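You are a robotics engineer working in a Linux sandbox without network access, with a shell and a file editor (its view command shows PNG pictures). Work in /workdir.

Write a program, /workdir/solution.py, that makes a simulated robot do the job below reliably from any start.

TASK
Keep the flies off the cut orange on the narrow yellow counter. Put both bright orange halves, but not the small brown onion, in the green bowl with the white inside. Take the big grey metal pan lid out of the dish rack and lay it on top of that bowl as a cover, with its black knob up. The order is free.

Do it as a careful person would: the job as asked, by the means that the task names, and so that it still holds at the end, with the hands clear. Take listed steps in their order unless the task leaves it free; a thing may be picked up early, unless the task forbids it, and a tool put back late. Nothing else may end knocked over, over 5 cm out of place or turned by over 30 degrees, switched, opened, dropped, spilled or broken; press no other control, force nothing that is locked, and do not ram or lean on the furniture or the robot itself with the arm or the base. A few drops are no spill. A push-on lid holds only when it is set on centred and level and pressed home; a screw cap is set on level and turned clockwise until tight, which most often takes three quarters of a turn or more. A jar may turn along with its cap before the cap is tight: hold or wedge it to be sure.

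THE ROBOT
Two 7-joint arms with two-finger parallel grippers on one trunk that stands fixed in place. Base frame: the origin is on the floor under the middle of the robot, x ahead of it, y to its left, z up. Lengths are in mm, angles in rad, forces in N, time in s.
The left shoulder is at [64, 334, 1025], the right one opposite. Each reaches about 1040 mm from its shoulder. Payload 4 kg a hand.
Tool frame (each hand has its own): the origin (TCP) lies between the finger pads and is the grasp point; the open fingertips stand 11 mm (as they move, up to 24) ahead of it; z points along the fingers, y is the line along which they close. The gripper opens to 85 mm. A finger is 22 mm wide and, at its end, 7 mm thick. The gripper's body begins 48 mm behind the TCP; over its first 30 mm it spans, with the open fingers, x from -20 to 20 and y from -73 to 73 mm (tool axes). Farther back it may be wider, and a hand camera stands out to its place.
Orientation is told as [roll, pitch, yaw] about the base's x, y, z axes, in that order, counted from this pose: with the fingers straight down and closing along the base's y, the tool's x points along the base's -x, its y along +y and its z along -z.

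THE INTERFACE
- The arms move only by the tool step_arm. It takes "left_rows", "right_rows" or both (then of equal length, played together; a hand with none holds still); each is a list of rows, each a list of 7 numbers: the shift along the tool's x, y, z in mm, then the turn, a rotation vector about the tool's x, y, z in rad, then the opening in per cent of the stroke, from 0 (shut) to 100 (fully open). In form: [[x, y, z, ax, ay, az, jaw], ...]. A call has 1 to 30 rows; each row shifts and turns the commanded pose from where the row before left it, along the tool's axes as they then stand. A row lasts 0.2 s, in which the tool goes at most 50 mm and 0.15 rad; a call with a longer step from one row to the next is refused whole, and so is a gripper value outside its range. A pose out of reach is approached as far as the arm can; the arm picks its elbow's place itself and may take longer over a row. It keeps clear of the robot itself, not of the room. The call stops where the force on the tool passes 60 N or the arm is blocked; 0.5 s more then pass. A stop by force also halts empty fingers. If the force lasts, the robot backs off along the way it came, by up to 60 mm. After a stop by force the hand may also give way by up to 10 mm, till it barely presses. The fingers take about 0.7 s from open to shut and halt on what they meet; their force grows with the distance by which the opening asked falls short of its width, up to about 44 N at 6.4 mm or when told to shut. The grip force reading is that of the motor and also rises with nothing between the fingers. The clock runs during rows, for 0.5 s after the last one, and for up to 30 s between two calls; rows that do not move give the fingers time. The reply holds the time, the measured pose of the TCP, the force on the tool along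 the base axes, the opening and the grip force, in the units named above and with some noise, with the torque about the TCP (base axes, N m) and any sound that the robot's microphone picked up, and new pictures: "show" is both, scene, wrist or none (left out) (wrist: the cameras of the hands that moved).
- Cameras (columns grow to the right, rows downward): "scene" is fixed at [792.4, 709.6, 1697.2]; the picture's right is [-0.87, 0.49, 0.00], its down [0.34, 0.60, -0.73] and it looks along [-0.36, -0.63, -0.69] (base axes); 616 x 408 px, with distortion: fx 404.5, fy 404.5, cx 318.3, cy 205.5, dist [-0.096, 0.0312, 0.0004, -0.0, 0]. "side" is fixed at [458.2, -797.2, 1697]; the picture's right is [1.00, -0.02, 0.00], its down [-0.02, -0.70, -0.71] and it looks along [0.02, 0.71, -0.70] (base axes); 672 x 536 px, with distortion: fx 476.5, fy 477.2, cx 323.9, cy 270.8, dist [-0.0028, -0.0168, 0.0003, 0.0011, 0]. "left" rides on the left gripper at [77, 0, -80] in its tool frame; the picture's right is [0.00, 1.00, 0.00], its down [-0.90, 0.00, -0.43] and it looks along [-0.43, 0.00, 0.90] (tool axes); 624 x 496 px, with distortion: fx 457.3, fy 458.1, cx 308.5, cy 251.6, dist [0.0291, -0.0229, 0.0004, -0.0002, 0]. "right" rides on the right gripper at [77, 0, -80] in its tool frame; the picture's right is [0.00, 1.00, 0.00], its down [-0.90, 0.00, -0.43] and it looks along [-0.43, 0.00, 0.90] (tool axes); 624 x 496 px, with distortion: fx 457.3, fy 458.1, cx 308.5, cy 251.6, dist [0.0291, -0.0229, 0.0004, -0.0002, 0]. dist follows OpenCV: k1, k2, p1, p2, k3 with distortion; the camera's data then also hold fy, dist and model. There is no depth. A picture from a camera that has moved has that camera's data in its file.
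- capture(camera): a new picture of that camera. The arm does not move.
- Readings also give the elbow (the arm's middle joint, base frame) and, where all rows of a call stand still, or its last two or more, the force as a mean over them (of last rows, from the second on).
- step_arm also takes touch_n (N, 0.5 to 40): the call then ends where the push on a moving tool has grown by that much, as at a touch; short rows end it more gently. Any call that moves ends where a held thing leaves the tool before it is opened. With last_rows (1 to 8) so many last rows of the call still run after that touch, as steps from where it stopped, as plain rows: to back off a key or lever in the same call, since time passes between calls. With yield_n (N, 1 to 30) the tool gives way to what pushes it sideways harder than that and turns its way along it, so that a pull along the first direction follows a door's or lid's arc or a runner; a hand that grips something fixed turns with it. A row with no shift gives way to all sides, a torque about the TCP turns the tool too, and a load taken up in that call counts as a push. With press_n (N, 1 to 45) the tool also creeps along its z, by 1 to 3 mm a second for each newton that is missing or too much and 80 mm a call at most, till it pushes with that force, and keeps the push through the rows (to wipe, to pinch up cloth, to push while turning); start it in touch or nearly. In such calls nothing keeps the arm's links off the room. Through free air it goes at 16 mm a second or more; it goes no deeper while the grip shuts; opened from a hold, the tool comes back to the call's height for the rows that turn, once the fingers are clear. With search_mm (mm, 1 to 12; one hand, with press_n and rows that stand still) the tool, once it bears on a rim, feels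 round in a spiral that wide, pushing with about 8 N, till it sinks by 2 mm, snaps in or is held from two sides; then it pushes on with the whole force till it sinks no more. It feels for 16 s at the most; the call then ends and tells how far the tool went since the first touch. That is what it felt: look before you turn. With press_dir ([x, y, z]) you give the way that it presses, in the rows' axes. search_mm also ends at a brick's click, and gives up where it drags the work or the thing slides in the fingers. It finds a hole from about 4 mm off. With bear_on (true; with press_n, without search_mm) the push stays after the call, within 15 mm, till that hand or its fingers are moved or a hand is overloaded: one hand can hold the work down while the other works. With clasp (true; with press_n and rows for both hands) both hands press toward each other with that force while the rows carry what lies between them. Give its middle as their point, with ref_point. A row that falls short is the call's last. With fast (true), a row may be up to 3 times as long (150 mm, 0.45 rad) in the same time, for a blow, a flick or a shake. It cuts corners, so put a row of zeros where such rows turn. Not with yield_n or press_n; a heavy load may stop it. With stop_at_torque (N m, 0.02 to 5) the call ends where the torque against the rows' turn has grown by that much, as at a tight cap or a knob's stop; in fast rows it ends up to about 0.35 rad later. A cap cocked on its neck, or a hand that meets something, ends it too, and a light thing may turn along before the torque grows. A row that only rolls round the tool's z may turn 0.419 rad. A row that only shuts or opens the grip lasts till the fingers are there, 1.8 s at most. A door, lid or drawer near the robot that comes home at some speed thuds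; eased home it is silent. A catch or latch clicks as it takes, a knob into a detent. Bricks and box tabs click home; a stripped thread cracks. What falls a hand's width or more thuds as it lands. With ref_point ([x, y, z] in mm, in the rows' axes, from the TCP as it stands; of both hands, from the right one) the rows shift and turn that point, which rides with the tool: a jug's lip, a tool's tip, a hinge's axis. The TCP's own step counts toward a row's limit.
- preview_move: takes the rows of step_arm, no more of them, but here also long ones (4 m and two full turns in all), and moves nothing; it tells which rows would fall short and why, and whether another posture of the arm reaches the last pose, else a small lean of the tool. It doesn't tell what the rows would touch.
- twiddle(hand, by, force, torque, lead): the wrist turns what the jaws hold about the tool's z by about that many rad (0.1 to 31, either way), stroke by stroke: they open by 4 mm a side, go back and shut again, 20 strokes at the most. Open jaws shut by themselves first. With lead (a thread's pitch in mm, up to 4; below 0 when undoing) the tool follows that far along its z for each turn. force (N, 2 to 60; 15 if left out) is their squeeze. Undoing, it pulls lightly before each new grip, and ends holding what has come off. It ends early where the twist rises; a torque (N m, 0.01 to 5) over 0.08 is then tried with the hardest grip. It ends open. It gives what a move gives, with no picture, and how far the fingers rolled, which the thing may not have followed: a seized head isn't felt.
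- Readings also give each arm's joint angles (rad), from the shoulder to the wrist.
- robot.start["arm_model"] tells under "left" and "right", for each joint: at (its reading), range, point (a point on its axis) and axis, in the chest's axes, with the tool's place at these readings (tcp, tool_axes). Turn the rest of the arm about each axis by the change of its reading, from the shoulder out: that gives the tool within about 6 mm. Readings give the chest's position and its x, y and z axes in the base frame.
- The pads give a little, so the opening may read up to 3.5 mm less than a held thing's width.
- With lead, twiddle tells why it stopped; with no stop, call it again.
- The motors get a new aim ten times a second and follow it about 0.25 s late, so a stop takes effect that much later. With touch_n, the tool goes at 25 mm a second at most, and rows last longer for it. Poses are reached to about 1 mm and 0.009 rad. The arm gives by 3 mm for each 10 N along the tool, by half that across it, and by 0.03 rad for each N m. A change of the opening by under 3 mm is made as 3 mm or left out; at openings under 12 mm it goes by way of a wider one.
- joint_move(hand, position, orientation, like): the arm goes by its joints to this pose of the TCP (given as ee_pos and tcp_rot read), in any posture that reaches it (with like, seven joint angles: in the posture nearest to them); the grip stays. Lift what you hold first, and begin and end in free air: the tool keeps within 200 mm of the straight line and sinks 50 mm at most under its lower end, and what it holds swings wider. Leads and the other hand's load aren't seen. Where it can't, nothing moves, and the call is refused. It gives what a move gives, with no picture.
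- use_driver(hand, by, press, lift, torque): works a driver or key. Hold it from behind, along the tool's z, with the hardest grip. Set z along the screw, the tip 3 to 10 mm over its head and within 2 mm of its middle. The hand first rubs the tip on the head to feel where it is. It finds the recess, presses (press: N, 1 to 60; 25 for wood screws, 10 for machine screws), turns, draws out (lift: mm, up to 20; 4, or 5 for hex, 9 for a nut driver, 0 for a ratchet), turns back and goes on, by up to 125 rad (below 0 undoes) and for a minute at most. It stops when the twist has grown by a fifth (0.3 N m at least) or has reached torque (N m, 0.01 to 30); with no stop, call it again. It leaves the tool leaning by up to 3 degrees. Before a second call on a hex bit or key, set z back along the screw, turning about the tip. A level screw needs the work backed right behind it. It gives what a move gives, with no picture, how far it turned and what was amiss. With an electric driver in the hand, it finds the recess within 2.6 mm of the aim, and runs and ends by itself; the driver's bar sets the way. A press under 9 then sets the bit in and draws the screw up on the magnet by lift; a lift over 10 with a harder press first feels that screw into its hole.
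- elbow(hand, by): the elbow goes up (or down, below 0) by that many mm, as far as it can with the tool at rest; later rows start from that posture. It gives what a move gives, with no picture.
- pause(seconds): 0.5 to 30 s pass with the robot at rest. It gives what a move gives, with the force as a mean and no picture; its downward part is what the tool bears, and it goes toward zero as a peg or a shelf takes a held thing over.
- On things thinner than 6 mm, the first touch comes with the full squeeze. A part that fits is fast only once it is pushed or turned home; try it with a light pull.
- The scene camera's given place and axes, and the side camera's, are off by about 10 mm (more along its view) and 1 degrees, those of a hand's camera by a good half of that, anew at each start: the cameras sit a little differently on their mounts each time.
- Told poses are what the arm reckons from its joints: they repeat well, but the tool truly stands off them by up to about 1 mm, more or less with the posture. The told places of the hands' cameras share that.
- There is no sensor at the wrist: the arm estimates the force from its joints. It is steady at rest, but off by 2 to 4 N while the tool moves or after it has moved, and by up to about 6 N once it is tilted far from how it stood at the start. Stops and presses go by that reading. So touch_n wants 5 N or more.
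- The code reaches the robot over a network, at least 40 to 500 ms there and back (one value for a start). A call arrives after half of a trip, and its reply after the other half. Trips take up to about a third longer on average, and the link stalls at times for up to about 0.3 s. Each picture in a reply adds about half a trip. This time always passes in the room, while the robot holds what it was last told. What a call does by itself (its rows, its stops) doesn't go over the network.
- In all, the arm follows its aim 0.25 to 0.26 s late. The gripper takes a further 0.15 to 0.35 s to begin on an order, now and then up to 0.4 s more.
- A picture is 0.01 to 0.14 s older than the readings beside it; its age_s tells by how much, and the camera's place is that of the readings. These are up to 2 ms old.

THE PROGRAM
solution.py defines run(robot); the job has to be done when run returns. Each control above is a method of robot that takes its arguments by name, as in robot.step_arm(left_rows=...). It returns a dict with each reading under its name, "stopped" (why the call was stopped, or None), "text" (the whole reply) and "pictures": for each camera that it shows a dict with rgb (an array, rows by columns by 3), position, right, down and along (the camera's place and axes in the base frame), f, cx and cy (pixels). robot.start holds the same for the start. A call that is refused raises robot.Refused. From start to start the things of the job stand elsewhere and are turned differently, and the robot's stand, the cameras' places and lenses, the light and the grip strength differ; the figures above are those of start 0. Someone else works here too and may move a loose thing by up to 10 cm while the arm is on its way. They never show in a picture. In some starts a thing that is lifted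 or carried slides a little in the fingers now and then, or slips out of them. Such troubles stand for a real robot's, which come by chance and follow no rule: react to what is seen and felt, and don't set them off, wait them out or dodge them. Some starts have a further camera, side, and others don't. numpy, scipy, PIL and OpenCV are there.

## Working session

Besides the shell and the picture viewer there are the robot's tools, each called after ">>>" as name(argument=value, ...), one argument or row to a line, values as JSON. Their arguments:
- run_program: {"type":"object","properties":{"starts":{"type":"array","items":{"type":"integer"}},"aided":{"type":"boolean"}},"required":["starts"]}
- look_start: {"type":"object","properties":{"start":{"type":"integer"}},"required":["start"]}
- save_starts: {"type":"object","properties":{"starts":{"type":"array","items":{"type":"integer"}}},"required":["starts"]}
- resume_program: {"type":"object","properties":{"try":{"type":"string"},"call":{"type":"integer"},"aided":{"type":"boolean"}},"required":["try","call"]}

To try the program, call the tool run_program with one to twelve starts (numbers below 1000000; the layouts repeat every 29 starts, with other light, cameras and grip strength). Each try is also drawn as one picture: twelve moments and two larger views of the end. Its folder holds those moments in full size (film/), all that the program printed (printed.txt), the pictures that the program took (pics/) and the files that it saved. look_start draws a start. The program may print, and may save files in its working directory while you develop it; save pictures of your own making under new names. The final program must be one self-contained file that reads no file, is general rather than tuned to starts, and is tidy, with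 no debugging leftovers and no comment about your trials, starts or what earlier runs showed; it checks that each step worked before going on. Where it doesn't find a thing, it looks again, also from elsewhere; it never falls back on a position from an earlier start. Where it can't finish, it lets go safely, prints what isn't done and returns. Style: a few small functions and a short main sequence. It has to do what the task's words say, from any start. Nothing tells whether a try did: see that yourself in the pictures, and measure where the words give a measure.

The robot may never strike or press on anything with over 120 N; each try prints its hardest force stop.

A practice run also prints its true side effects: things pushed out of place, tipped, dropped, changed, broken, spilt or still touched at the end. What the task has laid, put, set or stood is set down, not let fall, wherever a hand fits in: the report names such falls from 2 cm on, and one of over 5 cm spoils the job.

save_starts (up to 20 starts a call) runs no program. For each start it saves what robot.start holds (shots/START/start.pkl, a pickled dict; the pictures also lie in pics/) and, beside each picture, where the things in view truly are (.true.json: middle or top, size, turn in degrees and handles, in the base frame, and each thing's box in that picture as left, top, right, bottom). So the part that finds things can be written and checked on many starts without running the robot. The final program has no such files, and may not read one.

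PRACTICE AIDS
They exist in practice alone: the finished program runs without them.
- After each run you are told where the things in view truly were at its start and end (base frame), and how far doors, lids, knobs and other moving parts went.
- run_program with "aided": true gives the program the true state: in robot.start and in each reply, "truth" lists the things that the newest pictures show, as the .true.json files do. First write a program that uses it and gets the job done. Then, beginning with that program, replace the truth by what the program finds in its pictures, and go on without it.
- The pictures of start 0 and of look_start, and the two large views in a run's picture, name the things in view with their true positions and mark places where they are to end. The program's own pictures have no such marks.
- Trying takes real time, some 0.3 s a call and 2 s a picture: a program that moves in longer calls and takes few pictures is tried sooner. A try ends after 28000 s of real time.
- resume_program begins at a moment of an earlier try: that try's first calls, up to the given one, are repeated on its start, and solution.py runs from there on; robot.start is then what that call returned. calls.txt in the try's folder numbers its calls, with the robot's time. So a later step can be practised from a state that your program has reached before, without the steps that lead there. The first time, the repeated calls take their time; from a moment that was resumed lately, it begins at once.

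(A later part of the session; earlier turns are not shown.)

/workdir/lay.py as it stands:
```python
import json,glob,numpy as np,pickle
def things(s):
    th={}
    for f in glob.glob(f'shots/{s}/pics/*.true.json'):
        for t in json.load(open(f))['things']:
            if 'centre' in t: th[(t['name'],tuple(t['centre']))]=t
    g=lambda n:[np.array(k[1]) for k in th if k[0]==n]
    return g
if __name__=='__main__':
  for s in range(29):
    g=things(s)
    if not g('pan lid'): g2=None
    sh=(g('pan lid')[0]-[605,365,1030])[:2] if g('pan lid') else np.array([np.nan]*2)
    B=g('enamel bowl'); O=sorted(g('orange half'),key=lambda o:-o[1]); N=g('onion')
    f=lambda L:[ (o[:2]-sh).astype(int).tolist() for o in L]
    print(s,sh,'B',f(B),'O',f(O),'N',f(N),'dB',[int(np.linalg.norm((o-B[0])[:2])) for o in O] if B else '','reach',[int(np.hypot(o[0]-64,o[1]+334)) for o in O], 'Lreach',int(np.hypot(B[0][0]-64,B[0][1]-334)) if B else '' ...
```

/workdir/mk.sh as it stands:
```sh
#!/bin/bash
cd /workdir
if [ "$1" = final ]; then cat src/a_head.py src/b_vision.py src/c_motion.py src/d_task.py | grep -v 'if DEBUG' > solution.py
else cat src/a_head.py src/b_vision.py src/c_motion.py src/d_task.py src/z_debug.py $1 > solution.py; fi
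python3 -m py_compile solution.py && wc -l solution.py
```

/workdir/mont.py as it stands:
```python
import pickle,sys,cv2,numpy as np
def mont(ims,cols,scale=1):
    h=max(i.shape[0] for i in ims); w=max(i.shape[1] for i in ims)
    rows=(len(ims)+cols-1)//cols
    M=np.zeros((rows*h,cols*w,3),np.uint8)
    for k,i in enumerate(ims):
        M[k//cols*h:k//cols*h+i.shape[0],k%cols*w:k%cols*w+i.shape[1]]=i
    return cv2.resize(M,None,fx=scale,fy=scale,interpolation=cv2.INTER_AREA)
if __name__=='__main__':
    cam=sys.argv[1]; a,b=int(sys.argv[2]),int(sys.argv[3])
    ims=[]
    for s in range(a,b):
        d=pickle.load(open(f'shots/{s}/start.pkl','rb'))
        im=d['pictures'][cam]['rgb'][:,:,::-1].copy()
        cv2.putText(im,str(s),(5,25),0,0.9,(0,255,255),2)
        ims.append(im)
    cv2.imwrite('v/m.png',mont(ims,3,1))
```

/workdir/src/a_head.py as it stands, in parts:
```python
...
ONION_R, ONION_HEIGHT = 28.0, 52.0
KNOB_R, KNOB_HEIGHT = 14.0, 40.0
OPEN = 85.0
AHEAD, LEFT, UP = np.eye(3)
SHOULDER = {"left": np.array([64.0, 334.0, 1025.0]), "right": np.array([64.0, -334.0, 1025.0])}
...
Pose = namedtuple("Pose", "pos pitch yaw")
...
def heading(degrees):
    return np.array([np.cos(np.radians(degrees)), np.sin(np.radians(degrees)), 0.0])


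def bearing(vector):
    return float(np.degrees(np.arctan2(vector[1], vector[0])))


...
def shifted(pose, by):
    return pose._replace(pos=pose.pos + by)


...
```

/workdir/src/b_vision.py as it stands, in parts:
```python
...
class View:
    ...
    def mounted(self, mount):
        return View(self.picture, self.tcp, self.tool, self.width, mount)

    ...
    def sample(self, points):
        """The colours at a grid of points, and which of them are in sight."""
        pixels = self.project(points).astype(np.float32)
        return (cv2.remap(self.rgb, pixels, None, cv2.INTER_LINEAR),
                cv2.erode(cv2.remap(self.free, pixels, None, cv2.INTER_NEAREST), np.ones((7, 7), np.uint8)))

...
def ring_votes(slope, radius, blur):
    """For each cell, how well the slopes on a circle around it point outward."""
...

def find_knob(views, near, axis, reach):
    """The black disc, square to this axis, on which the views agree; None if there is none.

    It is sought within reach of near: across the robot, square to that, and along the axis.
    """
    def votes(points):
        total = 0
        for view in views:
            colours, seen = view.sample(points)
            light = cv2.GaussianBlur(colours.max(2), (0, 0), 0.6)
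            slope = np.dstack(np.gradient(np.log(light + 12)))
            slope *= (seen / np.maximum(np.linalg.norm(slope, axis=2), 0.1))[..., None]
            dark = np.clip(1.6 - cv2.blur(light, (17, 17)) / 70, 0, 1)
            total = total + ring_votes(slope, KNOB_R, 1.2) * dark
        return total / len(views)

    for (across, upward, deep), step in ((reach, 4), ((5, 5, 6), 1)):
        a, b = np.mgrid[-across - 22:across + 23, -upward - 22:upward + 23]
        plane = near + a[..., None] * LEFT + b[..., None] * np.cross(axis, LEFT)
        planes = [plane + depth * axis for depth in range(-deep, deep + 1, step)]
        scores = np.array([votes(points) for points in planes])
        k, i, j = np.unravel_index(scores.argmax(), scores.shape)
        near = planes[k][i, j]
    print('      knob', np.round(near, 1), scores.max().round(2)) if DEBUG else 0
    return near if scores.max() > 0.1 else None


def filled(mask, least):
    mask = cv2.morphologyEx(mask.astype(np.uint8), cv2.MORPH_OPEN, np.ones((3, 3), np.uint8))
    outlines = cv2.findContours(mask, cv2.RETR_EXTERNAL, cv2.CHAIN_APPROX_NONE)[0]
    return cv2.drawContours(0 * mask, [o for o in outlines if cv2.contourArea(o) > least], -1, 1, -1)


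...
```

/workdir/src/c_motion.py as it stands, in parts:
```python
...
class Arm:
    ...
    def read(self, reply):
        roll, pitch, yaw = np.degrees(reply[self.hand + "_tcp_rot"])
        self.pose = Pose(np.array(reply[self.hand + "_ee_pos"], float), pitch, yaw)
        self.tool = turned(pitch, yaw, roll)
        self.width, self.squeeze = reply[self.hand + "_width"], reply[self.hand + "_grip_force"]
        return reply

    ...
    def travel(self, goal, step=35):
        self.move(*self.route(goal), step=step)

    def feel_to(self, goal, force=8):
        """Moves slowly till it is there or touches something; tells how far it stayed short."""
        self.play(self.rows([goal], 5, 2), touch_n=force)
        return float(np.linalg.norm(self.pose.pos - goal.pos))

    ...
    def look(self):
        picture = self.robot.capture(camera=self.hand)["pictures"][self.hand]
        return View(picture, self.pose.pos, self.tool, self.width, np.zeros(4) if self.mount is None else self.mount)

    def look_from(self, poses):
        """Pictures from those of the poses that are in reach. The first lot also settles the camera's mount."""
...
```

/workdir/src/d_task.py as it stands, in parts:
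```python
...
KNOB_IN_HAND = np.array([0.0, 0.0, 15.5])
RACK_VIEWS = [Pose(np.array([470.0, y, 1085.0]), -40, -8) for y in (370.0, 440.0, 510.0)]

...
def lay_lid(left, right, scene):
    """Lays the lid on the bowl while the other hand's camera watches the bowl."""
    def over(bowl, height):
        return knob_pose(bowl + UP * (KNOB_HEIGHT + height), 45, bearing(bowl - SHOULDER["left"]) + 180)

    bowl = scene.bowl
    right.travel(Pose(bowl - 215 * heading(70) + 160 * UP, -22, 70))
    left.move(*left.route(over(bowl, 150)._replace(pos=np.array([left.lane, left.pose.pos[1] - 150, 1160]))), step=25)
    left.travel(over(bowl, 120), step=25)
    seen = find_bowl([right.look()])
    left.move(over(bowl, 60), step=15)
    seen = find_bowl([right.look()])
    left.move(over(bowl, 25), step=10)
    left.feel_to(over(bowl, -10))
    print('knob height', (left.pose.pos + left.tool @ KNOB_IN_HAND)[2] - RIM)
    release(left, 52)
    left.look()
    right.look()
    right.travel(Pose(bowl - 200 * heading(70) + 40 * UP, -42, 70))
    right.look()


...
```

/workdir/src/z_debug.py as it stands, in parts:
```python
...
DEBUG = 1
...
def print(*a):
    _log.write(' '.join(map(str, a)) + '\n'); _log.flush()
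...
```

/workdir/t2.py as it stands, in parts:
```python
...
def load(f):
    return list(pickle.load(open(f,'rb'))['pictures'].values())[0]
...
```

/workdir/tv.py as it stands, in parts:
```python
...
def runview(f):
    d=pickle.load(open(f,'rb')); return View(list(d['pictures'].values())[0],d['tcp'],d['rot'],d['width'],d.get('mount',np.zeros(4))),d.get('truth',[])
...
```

View /workdir/v/m.png

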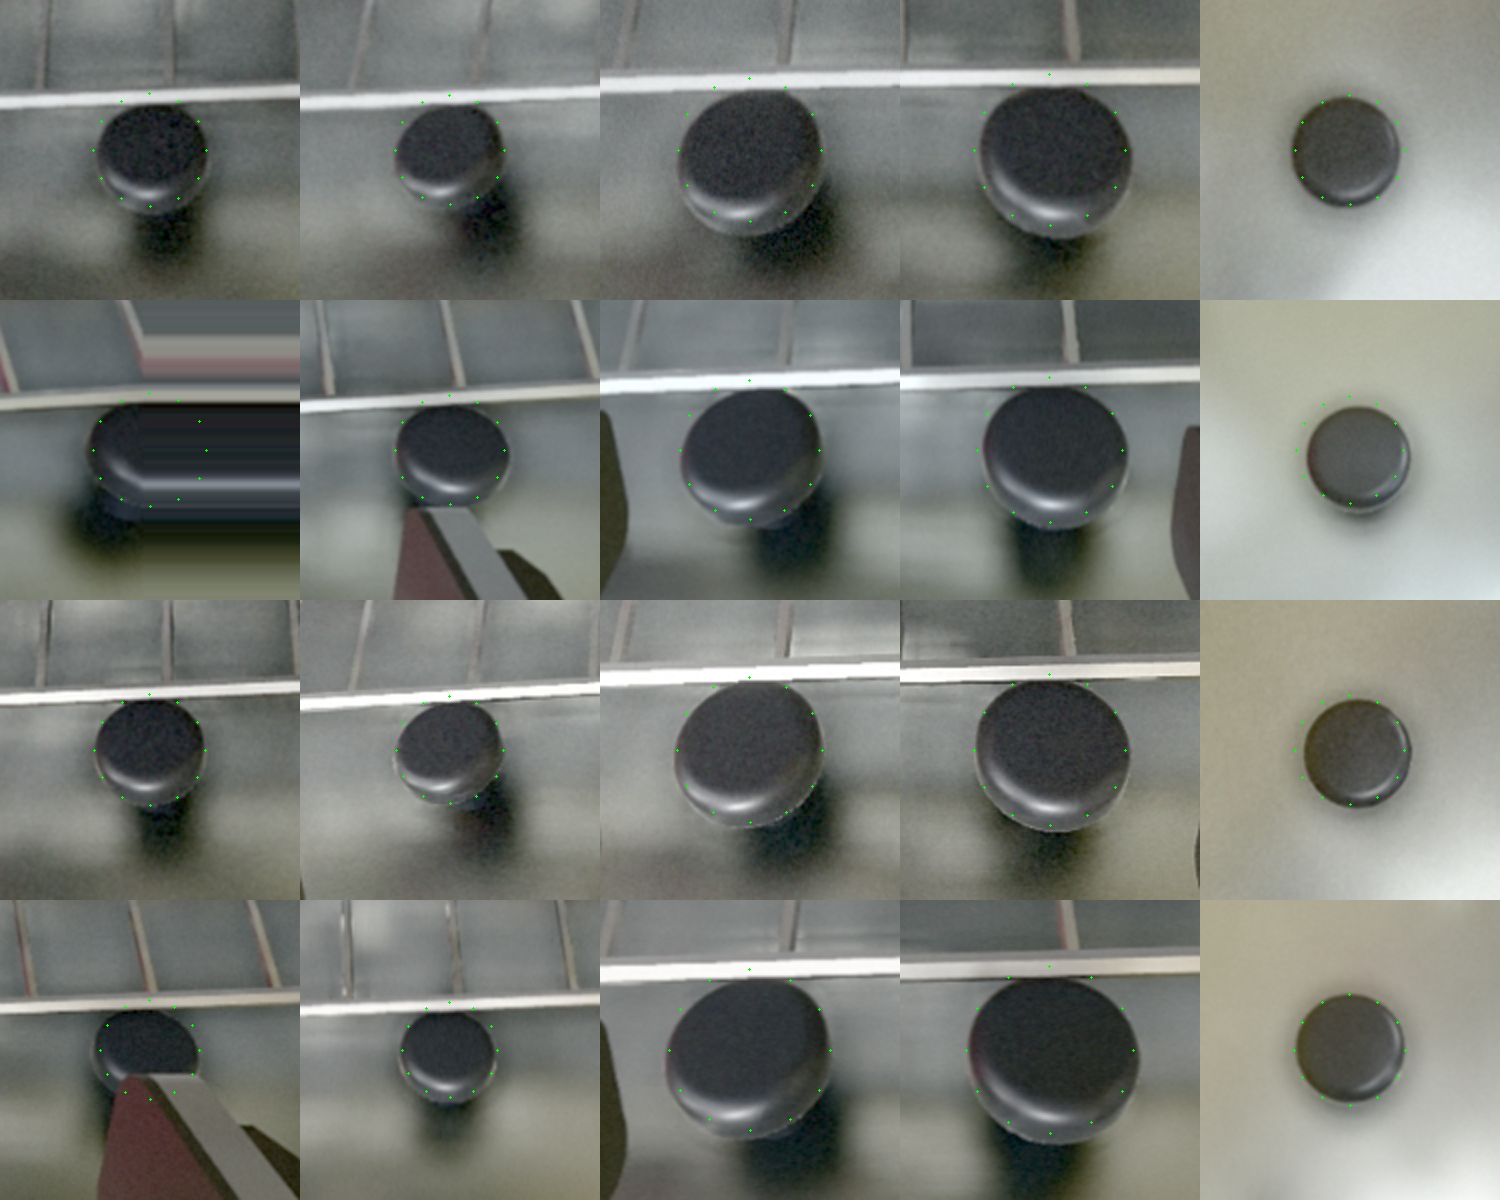

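```bash
cd /workdir; cat > t7.py <<'E'
from tv import *
AX=np.array([-np.cos(np.radians(15)),0,-np.sin(np.radians(15))])
ims=[]
from mont import mont
for s in (0,28):
    vs=[runview(glob.glob(f'runs/015_start{s}/p{n:02d}*.pkl')[0]) for n in (7,8)]
    K=np.array([t for t in vs[0][1] if t['name']=='pan lid'][0]['handles'][0]); vs=[v for v,T in vs]
    a,b=np.mgrid[-37:38,-37:38]
    for d in (6,0,-6,-12,-20):
        P=K+a[...,None]*LEFT+b[...,None]*np.cross(AX,LEFT)+d*AX
        tot=0; row=[]
        for v in vs:
            c,seen=v.sample(P); light=cv2.GaussianBlur(c.max(2),(0,0),.6)
            sl=np.dstack(np.gradient(np.log(light+12))); sl*=(seen/np.maximum(np.linalg.norm(sl,axis=2),.1))[...,None]
            vo=ring_votes(sl,14,1.2); tot=tot+vo/2; row.append(light.T*2)
        i,j=np.unravel_index(tot.argmax(),tot.shape); print(s,d,tot.max().round(2),i-37,j-37)
        im=cv2.resize(np.clip(np.dstack([row[0],row[1],row[1]]),0,255).astype(np.uint8),None,fx=4,fy=4); cv2.circle(im,(int(i*4+2),int(j*4+2)),56,(0,255,0),1); ims.append(im)
cv2.imwrite('v/m.png',mont(ims,5,1))
E
python3 t7.py
```

```text
0 6 0.4 1 -4
0 0 0.52 2 2
0 -6 0.54 1 5
0 -12 0.58 3 8
0 -20 0.59 4 12
28 6 0.48 1 -3
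28 0 0.58 0 0
28 -6 0.58 2 6
28 -12 0.6 3 9
28 -20 0.57 4 14
```

View /workdir/v/m.png

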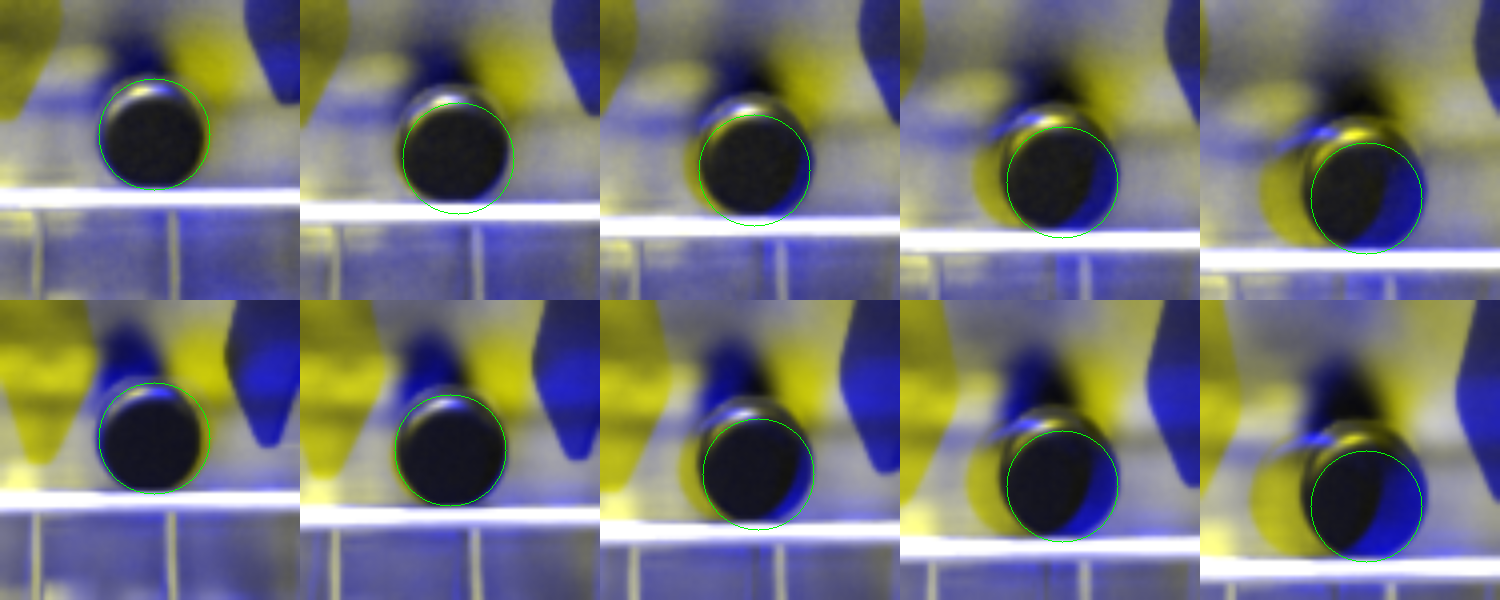

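```bash
cd /workdir; cat > t8.py <<'E'
from tv import *
AX=np.array([-np.cos(np.radians(15)),0,-np.sin(np.radians(15))])
def fk(views,near,axis,reach,R,blur,floor,step=1):
    def votes(points):
        total = 1
        for view in views:
            colours, seen = view.sample(points)
            light = cv2.GaussianBlur(colours.max(2), (0, 0), 0.6)
            slope = np.dstack(np.gradient(np.log(light + 12)))
            slope *= (seen / np.maximum(np.linalg.norm(slope, axis=2), floor))[..., None]
            dark = np.clip(1.6 - cv2.blur(light, (15, 15)) / 70, 0, 1)
            total = total * (0.05+np.maximum(ring_votes(slope, R, blur),0) * dark)
        return total**(1/len(views))
    across,upward,deep=reach
    a, b = np.mgrid[-across - 22:across + 23, -upward - 22:upward + 23]
    plane = near + a[..., None] * LEFT + b[..., None] * np.cross(axis, LEFT)
    planes = [plane + depth * axis for depth in range(-deep, deep + 1, step)]
    scores = np.array([votes(points) for points in planes])
    k, i, j = np.unravel_index(scores.argmax(), scores.shape)
    return planes[k][i, j],scores.max()
D={}
for s in (0,6,26,28):
    vs=[runview(glob.glob(f'runs/015_start{s}/p{n:02d}*.pkl')[0]) for n in (4,5,6,7,8)]
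    K=np.array([t for t in vs[3][1] if t['name']=='pan lid'][0]['handles'][0]); m=pickle.load(open(glob.glob(f'runs/015_start{s}/p07*.pkl')[0],'rb'))['mount']
    D[s]=K,[v.mounted(m) for v,T in vs]
for R,blur,floor in ((12,1.6,.1),(12,1.6,.2),(11.5,1.6,.2),(12,2.5,.2),(11.5,2.5,.3),(12.5,2.5,.2)):
    print(R,blur,floor,'near',*[f"{np.round(p-K,1)} {sc:.2f}" for K,vs in D.values() for p,sc in [fk(vs[3:],K,AX,(15,15,24),R,blur,floor)]])
    print(R,blur,floor,'far ',*[f"{np.round(p-K,1)} {sc:.2f}" for K,vs in D.values() for p,sc in [fk(vs[:3],K,AX,(15,15,24),R,blur,floor)]])
E
python3 t8.py
```

```text
12 1.6 0.1 near [-1.7  1.  -1.5] 0.86 [-2.6  1.  -1.7] 0.83 [-3.6  1.  -2. ] 0.82 [-4.8  1.  -1.3] 0.84
12 1.6 0.1 far  [-6.1  2.  -0.6] 0.80 [ 2.   1.  -3.6] 0.49 [-4.6  1.  -2.3] 0.74 [-0.4 -1.  -2.2] 0.61
12 1.6 0.2 near [-2.9  1.  -0.8] 0.80 [-2.6  1.  -1.7] 0.77 [-3.6  1.  -2. ] 0.75 [-4.8  1.  -1.3] 0.77
12 1.6 0.2 far  [-6.1  2.  -0.6] 0.75 [ 0.8  1.  -2.9] 0.45 [-4.6  1.  -2.3] 0.68 [-1.7 -1.  -1.5] 0.56
11.5 1.6 0.2 near [-6.1  1.  -0.6] 0.78 [-4.8  1.  -1.3] 0.74 [-5.8  1.  -1.6] 0.74 [-6.1  1.  -0.6] 0.74
11.5 1.6 0.2 far  [-7.3  2.   0.1] 0.73 [-0.2  0.  -3.2] 0.44 [-5.8  1.  -1.6] 0.65 [-2.6 -1.  -1.7] 0.54
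12 2.5 0.2 near [-2.9  1.  -0.8] 0.64 [-2.6  1.  -1.7] 0.61 [-1.4  1.  -2.4] 0.60 [-3.9  1.  -1. ] 0.63
12 2.5 0.2 far  [-6.1  2.  -0.6] 0.60 [ 4.2  1.  -4.1] 0.38 [-2.4  0.  -2.7] 0.55 [ 1.7 -1.  -2.6] 0.46
11.5 2.5 0.3 near [-3.9  1.  -1. ] 0.58 [-4.8  1.  -1.3] 0.55 [-4.6  0.  -2.3] 0.54 [-4.8  1.  -1.3] 0.56
11.5 2.5 0.3 far  [-7.3  2.   0.1] 0.55 [ 3.2  1.  -4.3] 0.35 [-5.8  1.  -1.6] 0.50 [-2.6 -1.  -1.7] 0.42
12.5 2.5 0.2 near [-0.7  1.  -1.2] 0.61 [-0.4  1.  -2.2] 0.60 [-1.4  1.  -2.4] 0.59 [-0.4  0.  -2.2] 0.62
12.5 2.5 0.2 far  [-3.9  1.  -1. ] 0.59 [ 5.2  1.  -3.8] 0.38 [-2.4  0.  -2.7] 0.55 [ 3.9 -1.  -3.1] 0.46
```

```bash
cd /workdir; python3 - <<'E'
s=open('src/b_vision.py').read()
a=s.index("def find_knob"); b=s.index("def filled")
s=s[:a]+'''def find_knob(views, near, axis, reach):
    """The knob whose black face, square to this axis, the views agree on; None if there is none.

    It is sought within reach of near: across the robot, square to that, and along the axis.
    """
    def votes(points):
        agreed = 1
        for view in views:
            colours, seen = view.sample(points)
            light = cv2.GaussianBlur(colours.max(2), (0, 0), 0.6)
            slope = np.dstack(np.gradient(np.log(light + 12)))
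            slope *= (seen / np.maximum(np.linalg.norm(slope, axis=2), 0.1))[..., None]
            dark = np.clip(1.6 - cv2.blur(light, (15, 15)) / 70, 0, 1)
            agreed = agreed * np.maximum(ring_votes(slope, KNOB_FACE_R, 1.6) * dark, 0.1)
        return agreed ** (1 / len(views))

    for (across, upward, deep), step in ((reach, 4), ((5, 5, 6), 1)):
        a, b = np.mgrid[-across - 22:across + 23, -upward - 22:upward + 23]
        plane = near + a[..., None] * LEFT + b[..., None] * np.cross(axis, LEFT)
        planes = [plane + depth * axis for depth in range(-deep, deep + 1, step)]
        scores = np.array([votes(points) for points in planes])
        k, i, j = np.unravel_index(scores.argmax(), scores.shape)
        near = planes[k][i, j]
    print('      knob', np.round(near - 3.5 * axis, 1), scores.max().round(2)) if DEBUG else 0
    return near - 3.5 * axis if scores.max() > 0.35 else None


'''+s[b:]
open('src/b_vision.py','w').write(s)
s=open('src/a_head.py').read()
s=s.replace("KNOB_R, KNOB_HEIGHT = 14.0, 40.0","KNOB_FACE_R, KNOB_HEIGHT = 12.0, 40.0")
open('src/a_head.py','w').write(s)
s=open('src/d_task.py').read()
s=s.replace('''45, bearing(bowl - SHOULDER["left"]) + 180)''','''60, bearing(bowl - SHOULDER["left"]) + 205)''')
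s=s.replace("left.feel_to(over(bowl, -10))","left.feel_to(over(bowl, -10), 10)")
s=s.replace("for y in (370.0, 440.0, 510.0)]","for y in (385.0, 440.0, 495.0)]").replace("[470.0, y, 1085.0]","[450.0, y, 1100.0]")
s=s.replace("""    right.travel(Pose(bowl - 200 * heading(70) + 40 * UP, -42, 70))
    right.look()
""","""    left.look_from([shifted(left.pose, 70 * left.tool[:, 1])])
    right.look_from([Pose(bowl - 200 * heading(way) + 50 * UP, -42, way) for way in (100, 40)])
""")
open('src/d_task.py','w').write(s)
E
./mk.sh
```

```text
807 solution.py
```

>>> run_program(
  starts=[0,6,7,15,22,28],
  aided=true,
)

```text
start 0: the program ran to its end; ended at 416 s after 231 calls; force stops 0; side effects: none; picture: runs/016_start0/film.png
truly, at the start (base frame, mm): orange half middle [600.0, -339.0, 914.0], turned -68.0 degrees; enamel bowl middle [564.0, -142.0, 925.0], turned 179.0 degrees; orange half middle [580.0, -461.0, 914.0], turned -119.0 degrees; pan lid middle [605.0, 365.0, 1030.0], turned 180.0 degrees; salad bowl middle [705.0, 145.0, 1002.0], turned 0.0 degrees; dish soap bottle middle [735.0, -12.0, 1026.0], turned 0.0 degrees; mixing bowl middle [705.0, 145.0, 962.0], turned 0.0 degrees
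truly, at the end (base frame, mm): orange half middle [584.0, -168.0, 923.0], turned -42.0 degrees; enamel bowl middle [564.0, -142.0, 925.0], turned 179.0 degrees; orange half middle [544.0, -116.0, 935.0], turned 50.0 degrees; pan lid middle [562.0, -143.0, 978.0], turned 161.0 degrees; dish soap bottle middle [735.0, -12.0, 1026.0], turned 0.0 degrees; left hutch door middle [726.0, -403.0, 1199.0], slid to 0.0 (shut 0.0, open 500.0); onion middle [563.0, -571.0, 921.0], turned 0.0 degrees; counter drawer middle [644.0, -347.0, 751.0], slid to 45.0 (shut 0.0, open 312.0); salad bowl middle [705.0, 145.0, 1002.0], turned 0.0 degrees; mixing bowl middle [705.0, 145.0, 962.0], turned 0.0 degrees
truly, parts that move: left hutch door slides from 0 (shut) to 500 (open) mm: 0 at the start, 0 to 0 on the way, 0 at the end; counter drawer slides from 0 (shut) to 312 (open) mm: 45 at the start, 45 to 45 on the way, 45 at the end; right hutch door slides from 0 (shut) to 500 (open) mm: 0 at the start, 0 to 0 on the way, 0 at the end

start 6: the program ran to its end; ended at 320 s after 233 calls; force stops 0; side effects: none; picture: runs/016_start6/film.png
truly, at the start (base frame, mm): orange half middle [529.0, -231.0, 914.0], turned 48.0 degrees; enamel bowl middle [563.0, 26.0, 925.0], turned -164.0 degrees; orange half middle [589.0, -416.0, 914.0], turned -162.0 degrees; pan lid middle [605.0, 515.0, 1030.0], turned 180.0 degrees; left hutch door middle [726.0, -253.0, 1199.0], slid to 0.0 (shut 0.0, open 500.0)
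truly, at the end (base frame, mm): orange half middle [588.0, 1.0, 926.0], turned -63.0 degrees; enamel bowl middle [563.0, 26.0, 925.0], turned -164.0 degrees; orange half middle [534.0, 33.0, 928.0], turned 124.0 degrees; pan lid middle [605.0, 515.0, 1030.0], turned 180.0 degrees; onion middle [563.0, -527.0, 921.0], turned 0.0 degrees; right hutch door middle [715.0, -818.0, 1199.0], slid to 0.0 (shut 0.0, open 500.0); salad bowl middle [705.0, 295.0, 1002.0], turned 0.0 degrees; mixing bowl middle [705.0, 295.0, 962.0], turned 0.0 degrees; shelf cloth middle [751.0, -524.0, 1506.0], its own corners [[686.0, -585.0, 1438.0], [857.0, -591.0, 1521.0], [864.0, -470.0, 1521.0], [690.0, -466.0, 1443.0]], 80% lying open; left hutch door middle [726.0, -253.0, 1199.0], slid to 0.0 (shut 0.0, open 500.0); dish soap bottle middle [735.0, 138.0, 1026.0], turned 0.0 degrees; water carboy middle [574.0, -1015.0, 1110.0], turned -75.0 degrees
truly, parts that move: left hutch door slides from 0 (shut) to 500 (open) mm: 0 at the start, 0 to 0 on the way, 0 at the end; counter drawer slides from 0 (shut) to 312 (open) mm: 45 at the start, 45 to 45 on the way, 45 at the end; right hutch door slides from 0 (shut) to 500 (open) mm: 0 at the start, 0 to 0 on the way, 0 at the end

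start 7: the program ran to its end; ended at 474 s after 281 calls; force stops 0; side effects: none; picture: runs/016_start7/film.png
truly, at the start (base frame, mm): orange half middle [668.0, -460.0, 914.0], turned 136.0 degrees; enamel bowl middle [579.0, -173.0, 925.0], turned 2.0 degrees; orange half middle [589.0, -806.0, 914.0], turned 73.0 degrees; pan lid middle [655.0, 415.0, 1030.0], turned 180.0 degrees; left hutch door middle [776.0, -353.0, 1199.0], slid to 0.0 (shut 0.0, open 500.0)
truly, at the end (base frame, mm): orange half middle [597.0, -188.0, 921.0], turned -177.0 degrees; enamel bowl middle [579.0, -173.0, 925.0], turned 2.0 degrees; orange half middle [618.0, -500.0, 914.0], turned -120.0 degrees; pan lid middle [655.0, 415.0, 1030.0], turned 180.0 degrees; left hutch door middle [776.0, -353.0, 1199.0], slid to 0.0 (shut 0.0, open 500.0); onion middle [613.0, -711.0, 921.0], turned 0.0 degrees; counter drawer middle [694.0, -298.0, 751.0], slid to 45.0 (shut 0.0, open 312.0); salad bowl middle [755.0, 195.0, 1002.0], turned 0.0 degrees
truly, parts that move: left hutch door slides from 0 (shut) to 500 (open) mm: 0 at the start, 0 to 0 on the way, 0 at the end; right hutch door slides from 0 (shut) to 500 (open) mm: 0 at the start, 0 to 0 on the way, 0 at the end; counter drawer slides from 0 (shut) to 312 (open) mm: 45 at the start, 45 to 45 on the way, 45 at the end

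start 15: the program ran to its end; ended at 317 s after 232 calls; force stops 0; side effects: none; picture: runs/016_start15/film.png
truly, at the start (base frame, mm): orange half middle [592.0, -362.0, 914.0], turned 44.0 degrees; enamel bowl middle [630.0, -105.0, 925.0], turned 85.0 degrees; orange half middle [691.0, -450.0, 914.0], turned 178.0 degrees; pan lid middle [655.0, 415.0, 1030.0], turned 180.0 degrees; left hutch door middle [776.0, -353.0, 1199.0], slid to 0.0 (shut 0.0, open 500.0); onion middle [613.0, -510.0, 921.0], turned 0.0 degrees
truly, at the end (base frame, mm): orange half middle [634.0, -129.0, 921.0], turned 75.0 degrees; enamel bowl middle [630.0, -105.0, 925.0], turned 85.0 degrees; orange half middle [607.0, -337.0, 914.0], turned 173.0 degrees; pan lid middle [655.0, 415.0, 1030.0], turned 180.0 degrees; left hutch door middle [776.0, -353.0, 1199.0], slid to 0.0 (shut 0.0, open 500.0); onion middle [613.0, -510.0, 921.0], turned 0.0 degrees; counter drawer middle [694.0, -298.0, 751.0], slid to 45.0 (shut 0.0, open 312.0); dish soap bottle middle [785.0, 38.0, 1026.0], turned 0.0 degrees; salad bowl middle [755.0, 195.0, 1002.0], turned 0.0 degrees
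truly, parts that move: left hutch door slides from 0 (shut) to 500 (open) mm: 0 at the start, 0 to 0 on the way, 0 at the end; right hutch door slides from 0 (shut) to 500 (open) mm: 0 at the start, 0 to 0 on the way, 0 at the end; counter drawer slides from 0 (shut) to 312 (open) mm: 45 at the start, 45 to 45 on the way, 45 at the end

start 22: the program ran to its end; ended at 325 s after 228 calls; force stops 0; side effects: none; picture: runs/016_start22/film.png
truly, at the start (base frame, mm): orange half middle [527.0, -690.0, 914.0], turned -164.0 degrees; enamel bowl middle [536.0, -139.0, 925.0], turned -77.0 degrees; orange half middle [631.0, -696.0, 914.0], turned 108.0 degrees; pan lid middle [605.0, 365.0, 1030.0], turned 180.0 degrees; dish soap bottle middle [735.0, -12.0, 1026.0], turned 0.0 degrees; salad bowl middle [705.0, 145.0, 1002.0], turned 0.0 degrees; mixing bowl middle [705.0, 145.0, 962.0], turned 0.0 degrees
truly, at the end (base frame, mm): orange half middle [545.0, -154.0, 922.0], turned 143.0 degrees; enamel bowl middle [536.0, -139.0, 925.0], turned -77.0 degrees; orange half middle [578.0, -599.0, 914.0], turned 161.0 degrees; pan lid middle [605.0, 365.0, 1030.0], turned 180.0 degrees; left hutch door middle [726.0, -403.0, 1199.0], slid to 0.0 (shut 0.0, open 500.0); onion middle [563.0, -803.0, 921.0], turned 0.0 degrees; counter drawer middle [644.0, -347.0, 751.0], slid to 45.0 (shut 0.0, open 312.0); salad bowl middle [705.0, 145.0, 1002.0], turned 0.0 degrees; mixing bowl middle [705.0, 145.0, 962.0], turned 0.0 degrees
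truly, parts that move: left hutch door slides from 0 (shut) to 500 (open) mm: 0 at the start, 0 to 0 on the way, 0 at the end; counter drawer slides from 0 (shut) to 312 (open) mm: 45 at the start, 45 to 45 on the way, 45 at the end; right hutch door slides from 0 (shut) to 500 (open) mm: 0 at the start, 0 to 0 on the way, 0 at the end

start 28: the program ran to its end; ended at 362 s after 189 calls; force stops 0; side effects: bowl was pushed out of place; rack lid is still touched; picture: runs/016_start28/film.png
truly, at the start (base frame, mm): orange half middle [550.0, -474.0, 914.0], turned 14.0 degrees; enamel bowl middle [587.0, -325.0, 925.0], turned 92.0 degrees; orange half middle [693.0, -550.0, 914.0], turned 78.0 degrees; pan lid middle [655.0, 465.0, 1030.0], turned 180.0 degrees; dish soap bottle middle [785.0, 88.0, 1026.0], turned 0.0 degrees; left hutch door middle [776.0, -303.0, 1199.0], slid to 0.0 (shut 0.0, open 500.0); salad bowl middle [755.0, 245.0, 1002.0], turned 0.0 degrees
truly, at the end (base frame, mm): orange half middle [650.0, -104.0, 931.0], turned 23.0 degrees; enamel bowl middle [653.0, -67.0, 930.0], turned 61.0 degrees; orange half middle [649.0, -40.0, 929.0], turned -94.0 degrees; pan lid middle [666.0, -68.0, 1052.0], turned -179.0 degrees; left hutch door middle [776.0, -303.0, 1199.0], slid to 0.0 (shut 0.0, open 500.0); dish soap bottle middle [785.0, 88.0, 1026.0], turned 0.0 degrees; salad bowl middle [754.0, 245.0, 1002.0], turned 0.0 degrees; mixing bowl middle [754.0, 245.0, 962.0], turned 0.0 degrees
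truly, parts that move: left hutch door slides from 0 (shut) to 500 (open) mm: 0 at the start, 0 to 0 on the way, 0 at the end; right hutch door slides from 0 (shut) to 500 (open) mm: 0 at the start, 0 to 0 on the way, 0 at the end; counter drawer slides from 0 (shut) to 312 (open) mm: 45 at the start, 45 to 45 on the way, 45 at the end
```

```bash
cd /workdir; for s in 0 6 7 15 22 28; do echo "#### $s"; grep -E "^==|Trying|Not done|Trace|Error|Trouble|knob" runs/016_start$s/log.txt | cut -c1-110 | head -40; done
```

```text
#### 0
== turn_over 27.7
Trying again: stopped in row 18 (right hand): the held thing left the tool; the commanded pose is now the meas
== recover 46.3
== turn_over 61.0
== turn_over 111.2
== put_in_bowl 161.7
== turn_over 195.2
Trying again: stopped in row 13 (right hand): the held thing left the tool; the commanded pose is now the meas
== recover 214.0
== turn_over 225.7
== turn_over 258.4
== put_in_bowl 295.2
== take_lid 339.6
      knob [ 587.   366.  1024.9] 0.77
      knob [ 587.5  366.  1025. ] 0.81
== lay_lid 364.1
knob height 41.44158628414755
#### 6
== turn_over 24.1
Trying again: stopped in row 5 (right hand): the held thing left the tool; the commanded pose is now the measu
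== recover 37.7
== turn_over 48.5
Trying again: the half is no longer where it was seen
== recover 53.3
== turn_over 64.5
== put_in_bowl 100.1
== turn_over 132.9
Trying again: stopped in row 19 (right hand): the held thing left the tool; the commanded pose is now the meas
== recover 150.8
== turn_over 164.5
Trying again: stopped in row 9 (right hand): the held thing left the tool; the commanded pose is now the measu
== recover 179.1
== turn_over 189.6
== turn_over 223.1
Trying again: the half is no longer where it was seen
== recover 227.8
== put_in_bowl 239.2
== turn_over 281.2
Trying again: no pose with room for the hand is in reach
== recover 281.2
== turn_over 290.2
Trying again: no pose with room for the hand is in reach
== recover 290.2
== turn_over 299.6
Trying again: no pose with room for the hand is in reach
== recover 299.6
== turn_over 308.6
Trying again: no pose with room for the hand is in reach
== recover 308.6
== turn_over 317.1
Trying again: no pose with room for the hand is in reach
== recover 317.1
Not done: the halves are not both in the bowl.
#### 7
== turn_over 40.6
== turn_over 89.8
Trying again: stopped in row 7 (right hand): the held thing left the tool; the commanded pose is now the measu
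== recover 106.8
== turn_over 119.9
== put_in_bowl 169.0
Trying again: stopped in row 5 (right hand): the held thing left the tool; the commanded pose is now the measu
== recover 183.6
== put_in_bowl 197.1
== turn_over 232.1
== turn_over 298.0
== turn_over 349.4
Trying again: the half is no longer where it was seen
== recover 355.4
== turn_over 368.1
Trying again: the half is no longer where it was seen
== recover 374.1
== turn_over 386.8
Trying again: the half is no longer where it was seen
== recover 392.9
== turn_over 405.6
Trying again: the half is no longer where it was seen
== recover 410.7
== turn_over 423.6
Trying again: the half is no longer where it was seen
== recover 428.7
== turn_over 442.4
Trying again: the half is no longer where it was seen
== recover 447.6
== turn_over 461.9
Trying again: the half is no longer where it was seen
== recover 468.2
Not done: the halves are not both in the bowl.
#### 15
== turn_over 28.6
Trying again: stopped in row 5 (right hand): the held thing left the tool; the commanded pose is now the measu
== recover 42.0
== turn_over 54.2
Trying again: stopped in row 5 (right hand): the held thing left the tool; the commanded pose is now the measu
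== recover 69.2
== turn_over 79.3
Trying again: the half is no longer where it was seen
== recover 83.5
== turn_over 95.2
Trying again: stopped in row 27 (right hand): the held thing left the tool; the commanded pose is now the meas
== recover 114.3
== put_in_bowl 128.5
== turn_over 159.2
== turn_over 196.2
Trying again: the half is no longer where it was seen
== recover 201.2
== turn_over 212.9
Trying again: the half is no longer where it was seen
== recover 217.9
== turn_over 229.1
Trying again: the half is no longer where it was seen
== recover 234.1
== turn_over 244.5
Trying again: the half is no longer where it was seen
== recover 248.6
== turn_over 259.7
Trying again: the half is no longer where it was seen
== recover 264.6
== turn_over 275.8
Trying again: the half is no longer where it was seen
== recover 280.8
== turn_over 291.7
Trying again: the half is no longer where it was seen
== recover 295.9
== turn_over 307.9
Trying again: the half is no longer where it was seen
== recover 312.9
Not done: the halves are not both in the bowl.
#### 22
== turn_over 35.2
== turn_over 67.5
Trying again: the half is no longer where it was seen
== recover 73.1
== put_in_bowl 83.3
== turn_over 117.5
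== turn_over 149.7
== turn_over 181.7
Trying again: the half is no longer where it was seen
== recover 187.3
== turn_over 198.9
Trying again: the half is no longer where it was seen
== recover 204.6
== turn_over 214.8
Trying again: the half is no longer where it was seen
== recover 220.6
== turn_over 230.7
Trying again: the half is no longer where it was seen
== recover 236.4
== turn_over 246.6
Trying again: the half is no longer where it was seen
== recover 252.3
== turn_over 263.9
Trying again: the half is no longer where it was seen
== recover 269.7
== turn_over 280.7
Trying again: the half is no longer where it was seen
== recover 286.4
== turn_over 298.2
Trying again: the half is no longer where it was seen
== recover 303.9
== turn_over 314.8
Trying again: the half is no longer where it was seen
== recover 320.4
Not done: the halves are not both in the bowl.
#### 28
== turn_over 28.6
== put_in_bowl 81.1
Trying again: the right hand fell short
== recover 110.5
== turn_over 123.2
== turn_over 176.9
Trying again: the half is no longer where it was seen
== recover 182.9
== turn_over 194.6
Trying again: the half is no longer where it was seen
== recover 200.5
== turn_over 213.9
== put_in_bowl 251.9
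Trying again: the right hand fell short
== recover 285.7
== take_lid 304.7
      knob [ 641.2  464.  1023.9] 0.74
      knob [ 637.3  465.  1024.9] 0.76
== lay_lid 331.8
Traceback (most recent call last):
<run_path>.Trouble: the left hand fell short
```

```bash
cd /workdir; cat > lg.sh <<'E'
#!/bin/bash
# lg.sh run from_t to_t : compact log
awk -v a=$2 -v b=$3 '{ if (match($0,/ t[0-9]+ ( |s|$)/) && $0 ~ /^ [lr] /) {t=substr($0,RSTART+2,RLENGTH-3)+0} ; if ($0 ~ /^==/) t=$3+0; if (t>=a && t<=b) print }' runs/$1/log.txt | grep -v -E "look p..*survey|find_counter|find_mount|p-?[04] y(0|-0|-28|-55) w85" | sed -E 's/ \| pan +\[[0-9]+, [0-9]+, 1030\] t105//; s/onio \[[^]]*\] t0 \| //; s/, /,/g; s/ q\[[^]]*\]//; s/stopped in row/row/; s/\((right|left) hand\): //' | cut -c1-${4:-135}
E
chmod +x lg.sh; ./lg.sh 016_start0 27 165
```

```text
   find_bowl [ 562.6 -143.2]
   find_fruit o [559,-570,921] t0 s1.19 | h [598,-340,914] t0 s1.18 | h [578,-462,914] t0 s1.17
== turn_over 27.7
   best_pose [ 596. -338.  917.] p-35 y320 clear 25
 r 12  [572,-317,966] p-35 y-41 w85.2/85 g0.1 F[-3,2,0] t33 
   look p04_take
   find_fruit h [598,-336,914] t0 s1.10 | h [578,-457,914] t0 s0.76
 r 12t [595,-334,917] p-35 y-40 w85.2/85 g0.1 F[-3,1,0] t37 
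 r  3  [596,-334,918] p-35 y-40 w66.8/64 g13.7 F[-4,1,3] t39 
     T enam [564,-142,925] t0 | oran [601,-339,914] t0 | oran [580,-461,914] t0
 r  5  [596,-333,987] p-35 y-40 w66.8/64 g13.6 F[-3,1,-2] t42 
     T enam [564,-142,925] t0 | oran [601,-338,983] t0 | oran [580,-461,914] t0
   best_pose [ 571. -309.  933.] p65 y225 clear 30
 r 30  [570,-322,985] p0 y-125 w64.0/64 g0.0 F[-1,1,0] t46 row 18 the held thing left the tool; the commanded pose is now th
     T enam [564,-142,925] t0 | oran [591,-260,914] t0 | oran [580,-461,914] t0
Trying again: row 18 the held thing left the tool; the commanded pose is now the measured one
== recover 46.3
 r  3  [570,-322,985] p0 y-125 w84.8/85 g0.1 F[-1,1,0] t48 
 r  6  [570,-321,1096] p0 y-125 w84.8/85 g0.1 F[0,1,0] t50 
 r 20  [505,-130,1170] p0 y0 w84.8/85 g0.1 F[0,0,0] t55 
     T enam [564,-142,925] t0 | oran [591,-260,914] t0 | oran [580,-461,914] t0
 r  6  [509,-370,1171] p0 y-28 w84.8/85 g0.0 F[-1,1,0] t58 
     T enam [564,-142,925] t0 | oran [591,-260,914] t0 | oran [580,-461,914] t0
 r  6  [490,-599,1160] p-4 y-55 w84.8/85 g0.2 F[-2,0,1] t61 
   find_bowl [ 562.3 -143.2]
   find_fruit o [559,-570,921] t0 s1.19 | h [590,-261,914] t0 s1.18 | h [578,-462,914] t0 s1.17
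== turn_over 61.0
   best_pose [ 588. -266.  916.] p-42 y70 clear 19
 r 51  [574,-305,961] p-42 y70 w84.8/85 g0.2 F[1,-1,-1] t75 
   look p08_take
   find_fruit h [591,-263,914] t0 s1.07
 r 12t [588,-267,916] p-42 y70 w84.8/85 g0.1 F[2,-2,0] t79 
 r  3  [588,-268,916] p-42 y70 w67.2/64 g15.3 F[2,-2,2] t81 
 r  5  [589,-267,986] p-42 y70 w66.8/64 g14.6 F[0,0,-3] t83 
     T enam [564,-142,925] t0 | oran [591,-259,983] t0 | oran [580,-461,914] t0
   best_pose [ 572. -305.  934.] p65 y225 clear 35
 r 39  [572,-306,959] p65 y-136 w66.8/64 g14.9 F[0,-1,-3] t93 
     T enam [564,-142,925] t0 | oran [576,-302,951] t108 | oran [580,-461,914] t0
 r  6t [573,-304,934] p65 y-135 w66.8/64 g14.5 F[0,1,-1] t94 
     T enam [564,-142,925] t0 | oran [576,-301,926] t107 | oran [580,-461,914] t0
 r  3  [573,-304,933] p65 y-135 w85.2/85 g0.0 F[0,0,-1] t96 
     T enam [564,-142,925] t0 | oran [559,-318,915] t162 | oran [580,-461,914] t0
 r  6  [550,-327,958] p65 y-135 w85.2/85 g0.1 F[-1,0,-2] t98 
     T enam [564,-142,925] t0 | oran [555,-322,914] t180 | oran [580,-461,914] t0
 r  4  [531,-346,1031] p65 y-135 w85.2/85 g0.0 F[0,0,-2] t100 
     T enam [564,-142,925] t0 | oran [555,-322,914] t180 | oran [580,-461,914] t0
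     T enam [564,-142,925] t0 | oran [555,-322,914] t180 | oran [580,-461,914] t0
   find_bowl [ 562.3 -142.9]
   find_fruit h [562,-321,918] t138 s1.19 | o [559,-570,921] t0 s1.19 | h [578,-462,914] t0 s1.18
== turn_over 111.2
   best_pose [ 549. -322.  935.] p0 y25 clear 45
 r 54  [550,-322,994] p0 y25 w85.2/85 g0.0 F[0,0,-1] t125 
   look p12_take
   find_fruit h [555,-322,914] t179 s1.17 | h [580,-462,914] t0 s0.46
 r 12t [550,-322,935] p-0 y26 w85.2/85 g0.1 F[1,1,0] t129 
 r  3  [550,-323,936] p-0 y26 w68.0/64 g19.2 F[0,1,2] t131 
     T enam [564,-142,925] t0 | oran [554,-321,914] t179 | oran [580,-461,914] t0
 r  5  [550,-322,1004] p-0 y26 w68.0/64 g18.4 F[-1,1,-2] t133 
     T enam [564,-142,925] t0 | oran [554,-320,982] t179 | oran [580,-461,914] t0
   best_pose [ 566. -344.  937.] p42 y90 clear 20
 r 18  [567,-344,962] p42 y90 w68.0/64 g18.9 F[-2,3,0] t138 
     T enam [564,-142,925] t0 | oran [566,-355,942] t138 | oran [580,-461,914] t0
 r  6t [566,-344,939] p42 y90 w68.0/64 g18.9 F[-4,2,4] t140 
     T enam [564,-142,925] t0 | oran [566,-355,919] t138 | oran [580,-461,914] t0
 r  3  [566,-344,939] p42 y90 w85.2/85 g0.0 F[-3,2,0] t142 
     T enam [564,-142,925] t0 | oran [566,-366,915] t171 | oran [580,-461,914] t0
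 r  6  [566,-320,973] p42 y90 w85.2/85 g0.2 F[-2,1,0] t144 
     T enam [564,-142,925] t0 | oran [566,-370,914] t180 | oran [580,-461,914] t0
 r  4  [566,-300,1056] p42 y90 w85.2/85 g0.0 F[-3,2,0] t145 
     T enam [564,-142,925] t0 | oran [566,-370,914] t180 | oran [580,-461,914] t0
     T enam [564,-142,925] t0 | oran [566,-370,914] t180 | oran [580,-461,914] t0
   find_bowl [ 562.1 -143.2]
   find_fruit o [559,-570,921] t0 s1.19 | h [564,-370,914] t174 s1.18 | h [578,-462,914] t0 s1.18
== put_in_bowl 161.7
   best_pose [ 566. -370.  936.] p0 y310 clear 29
```

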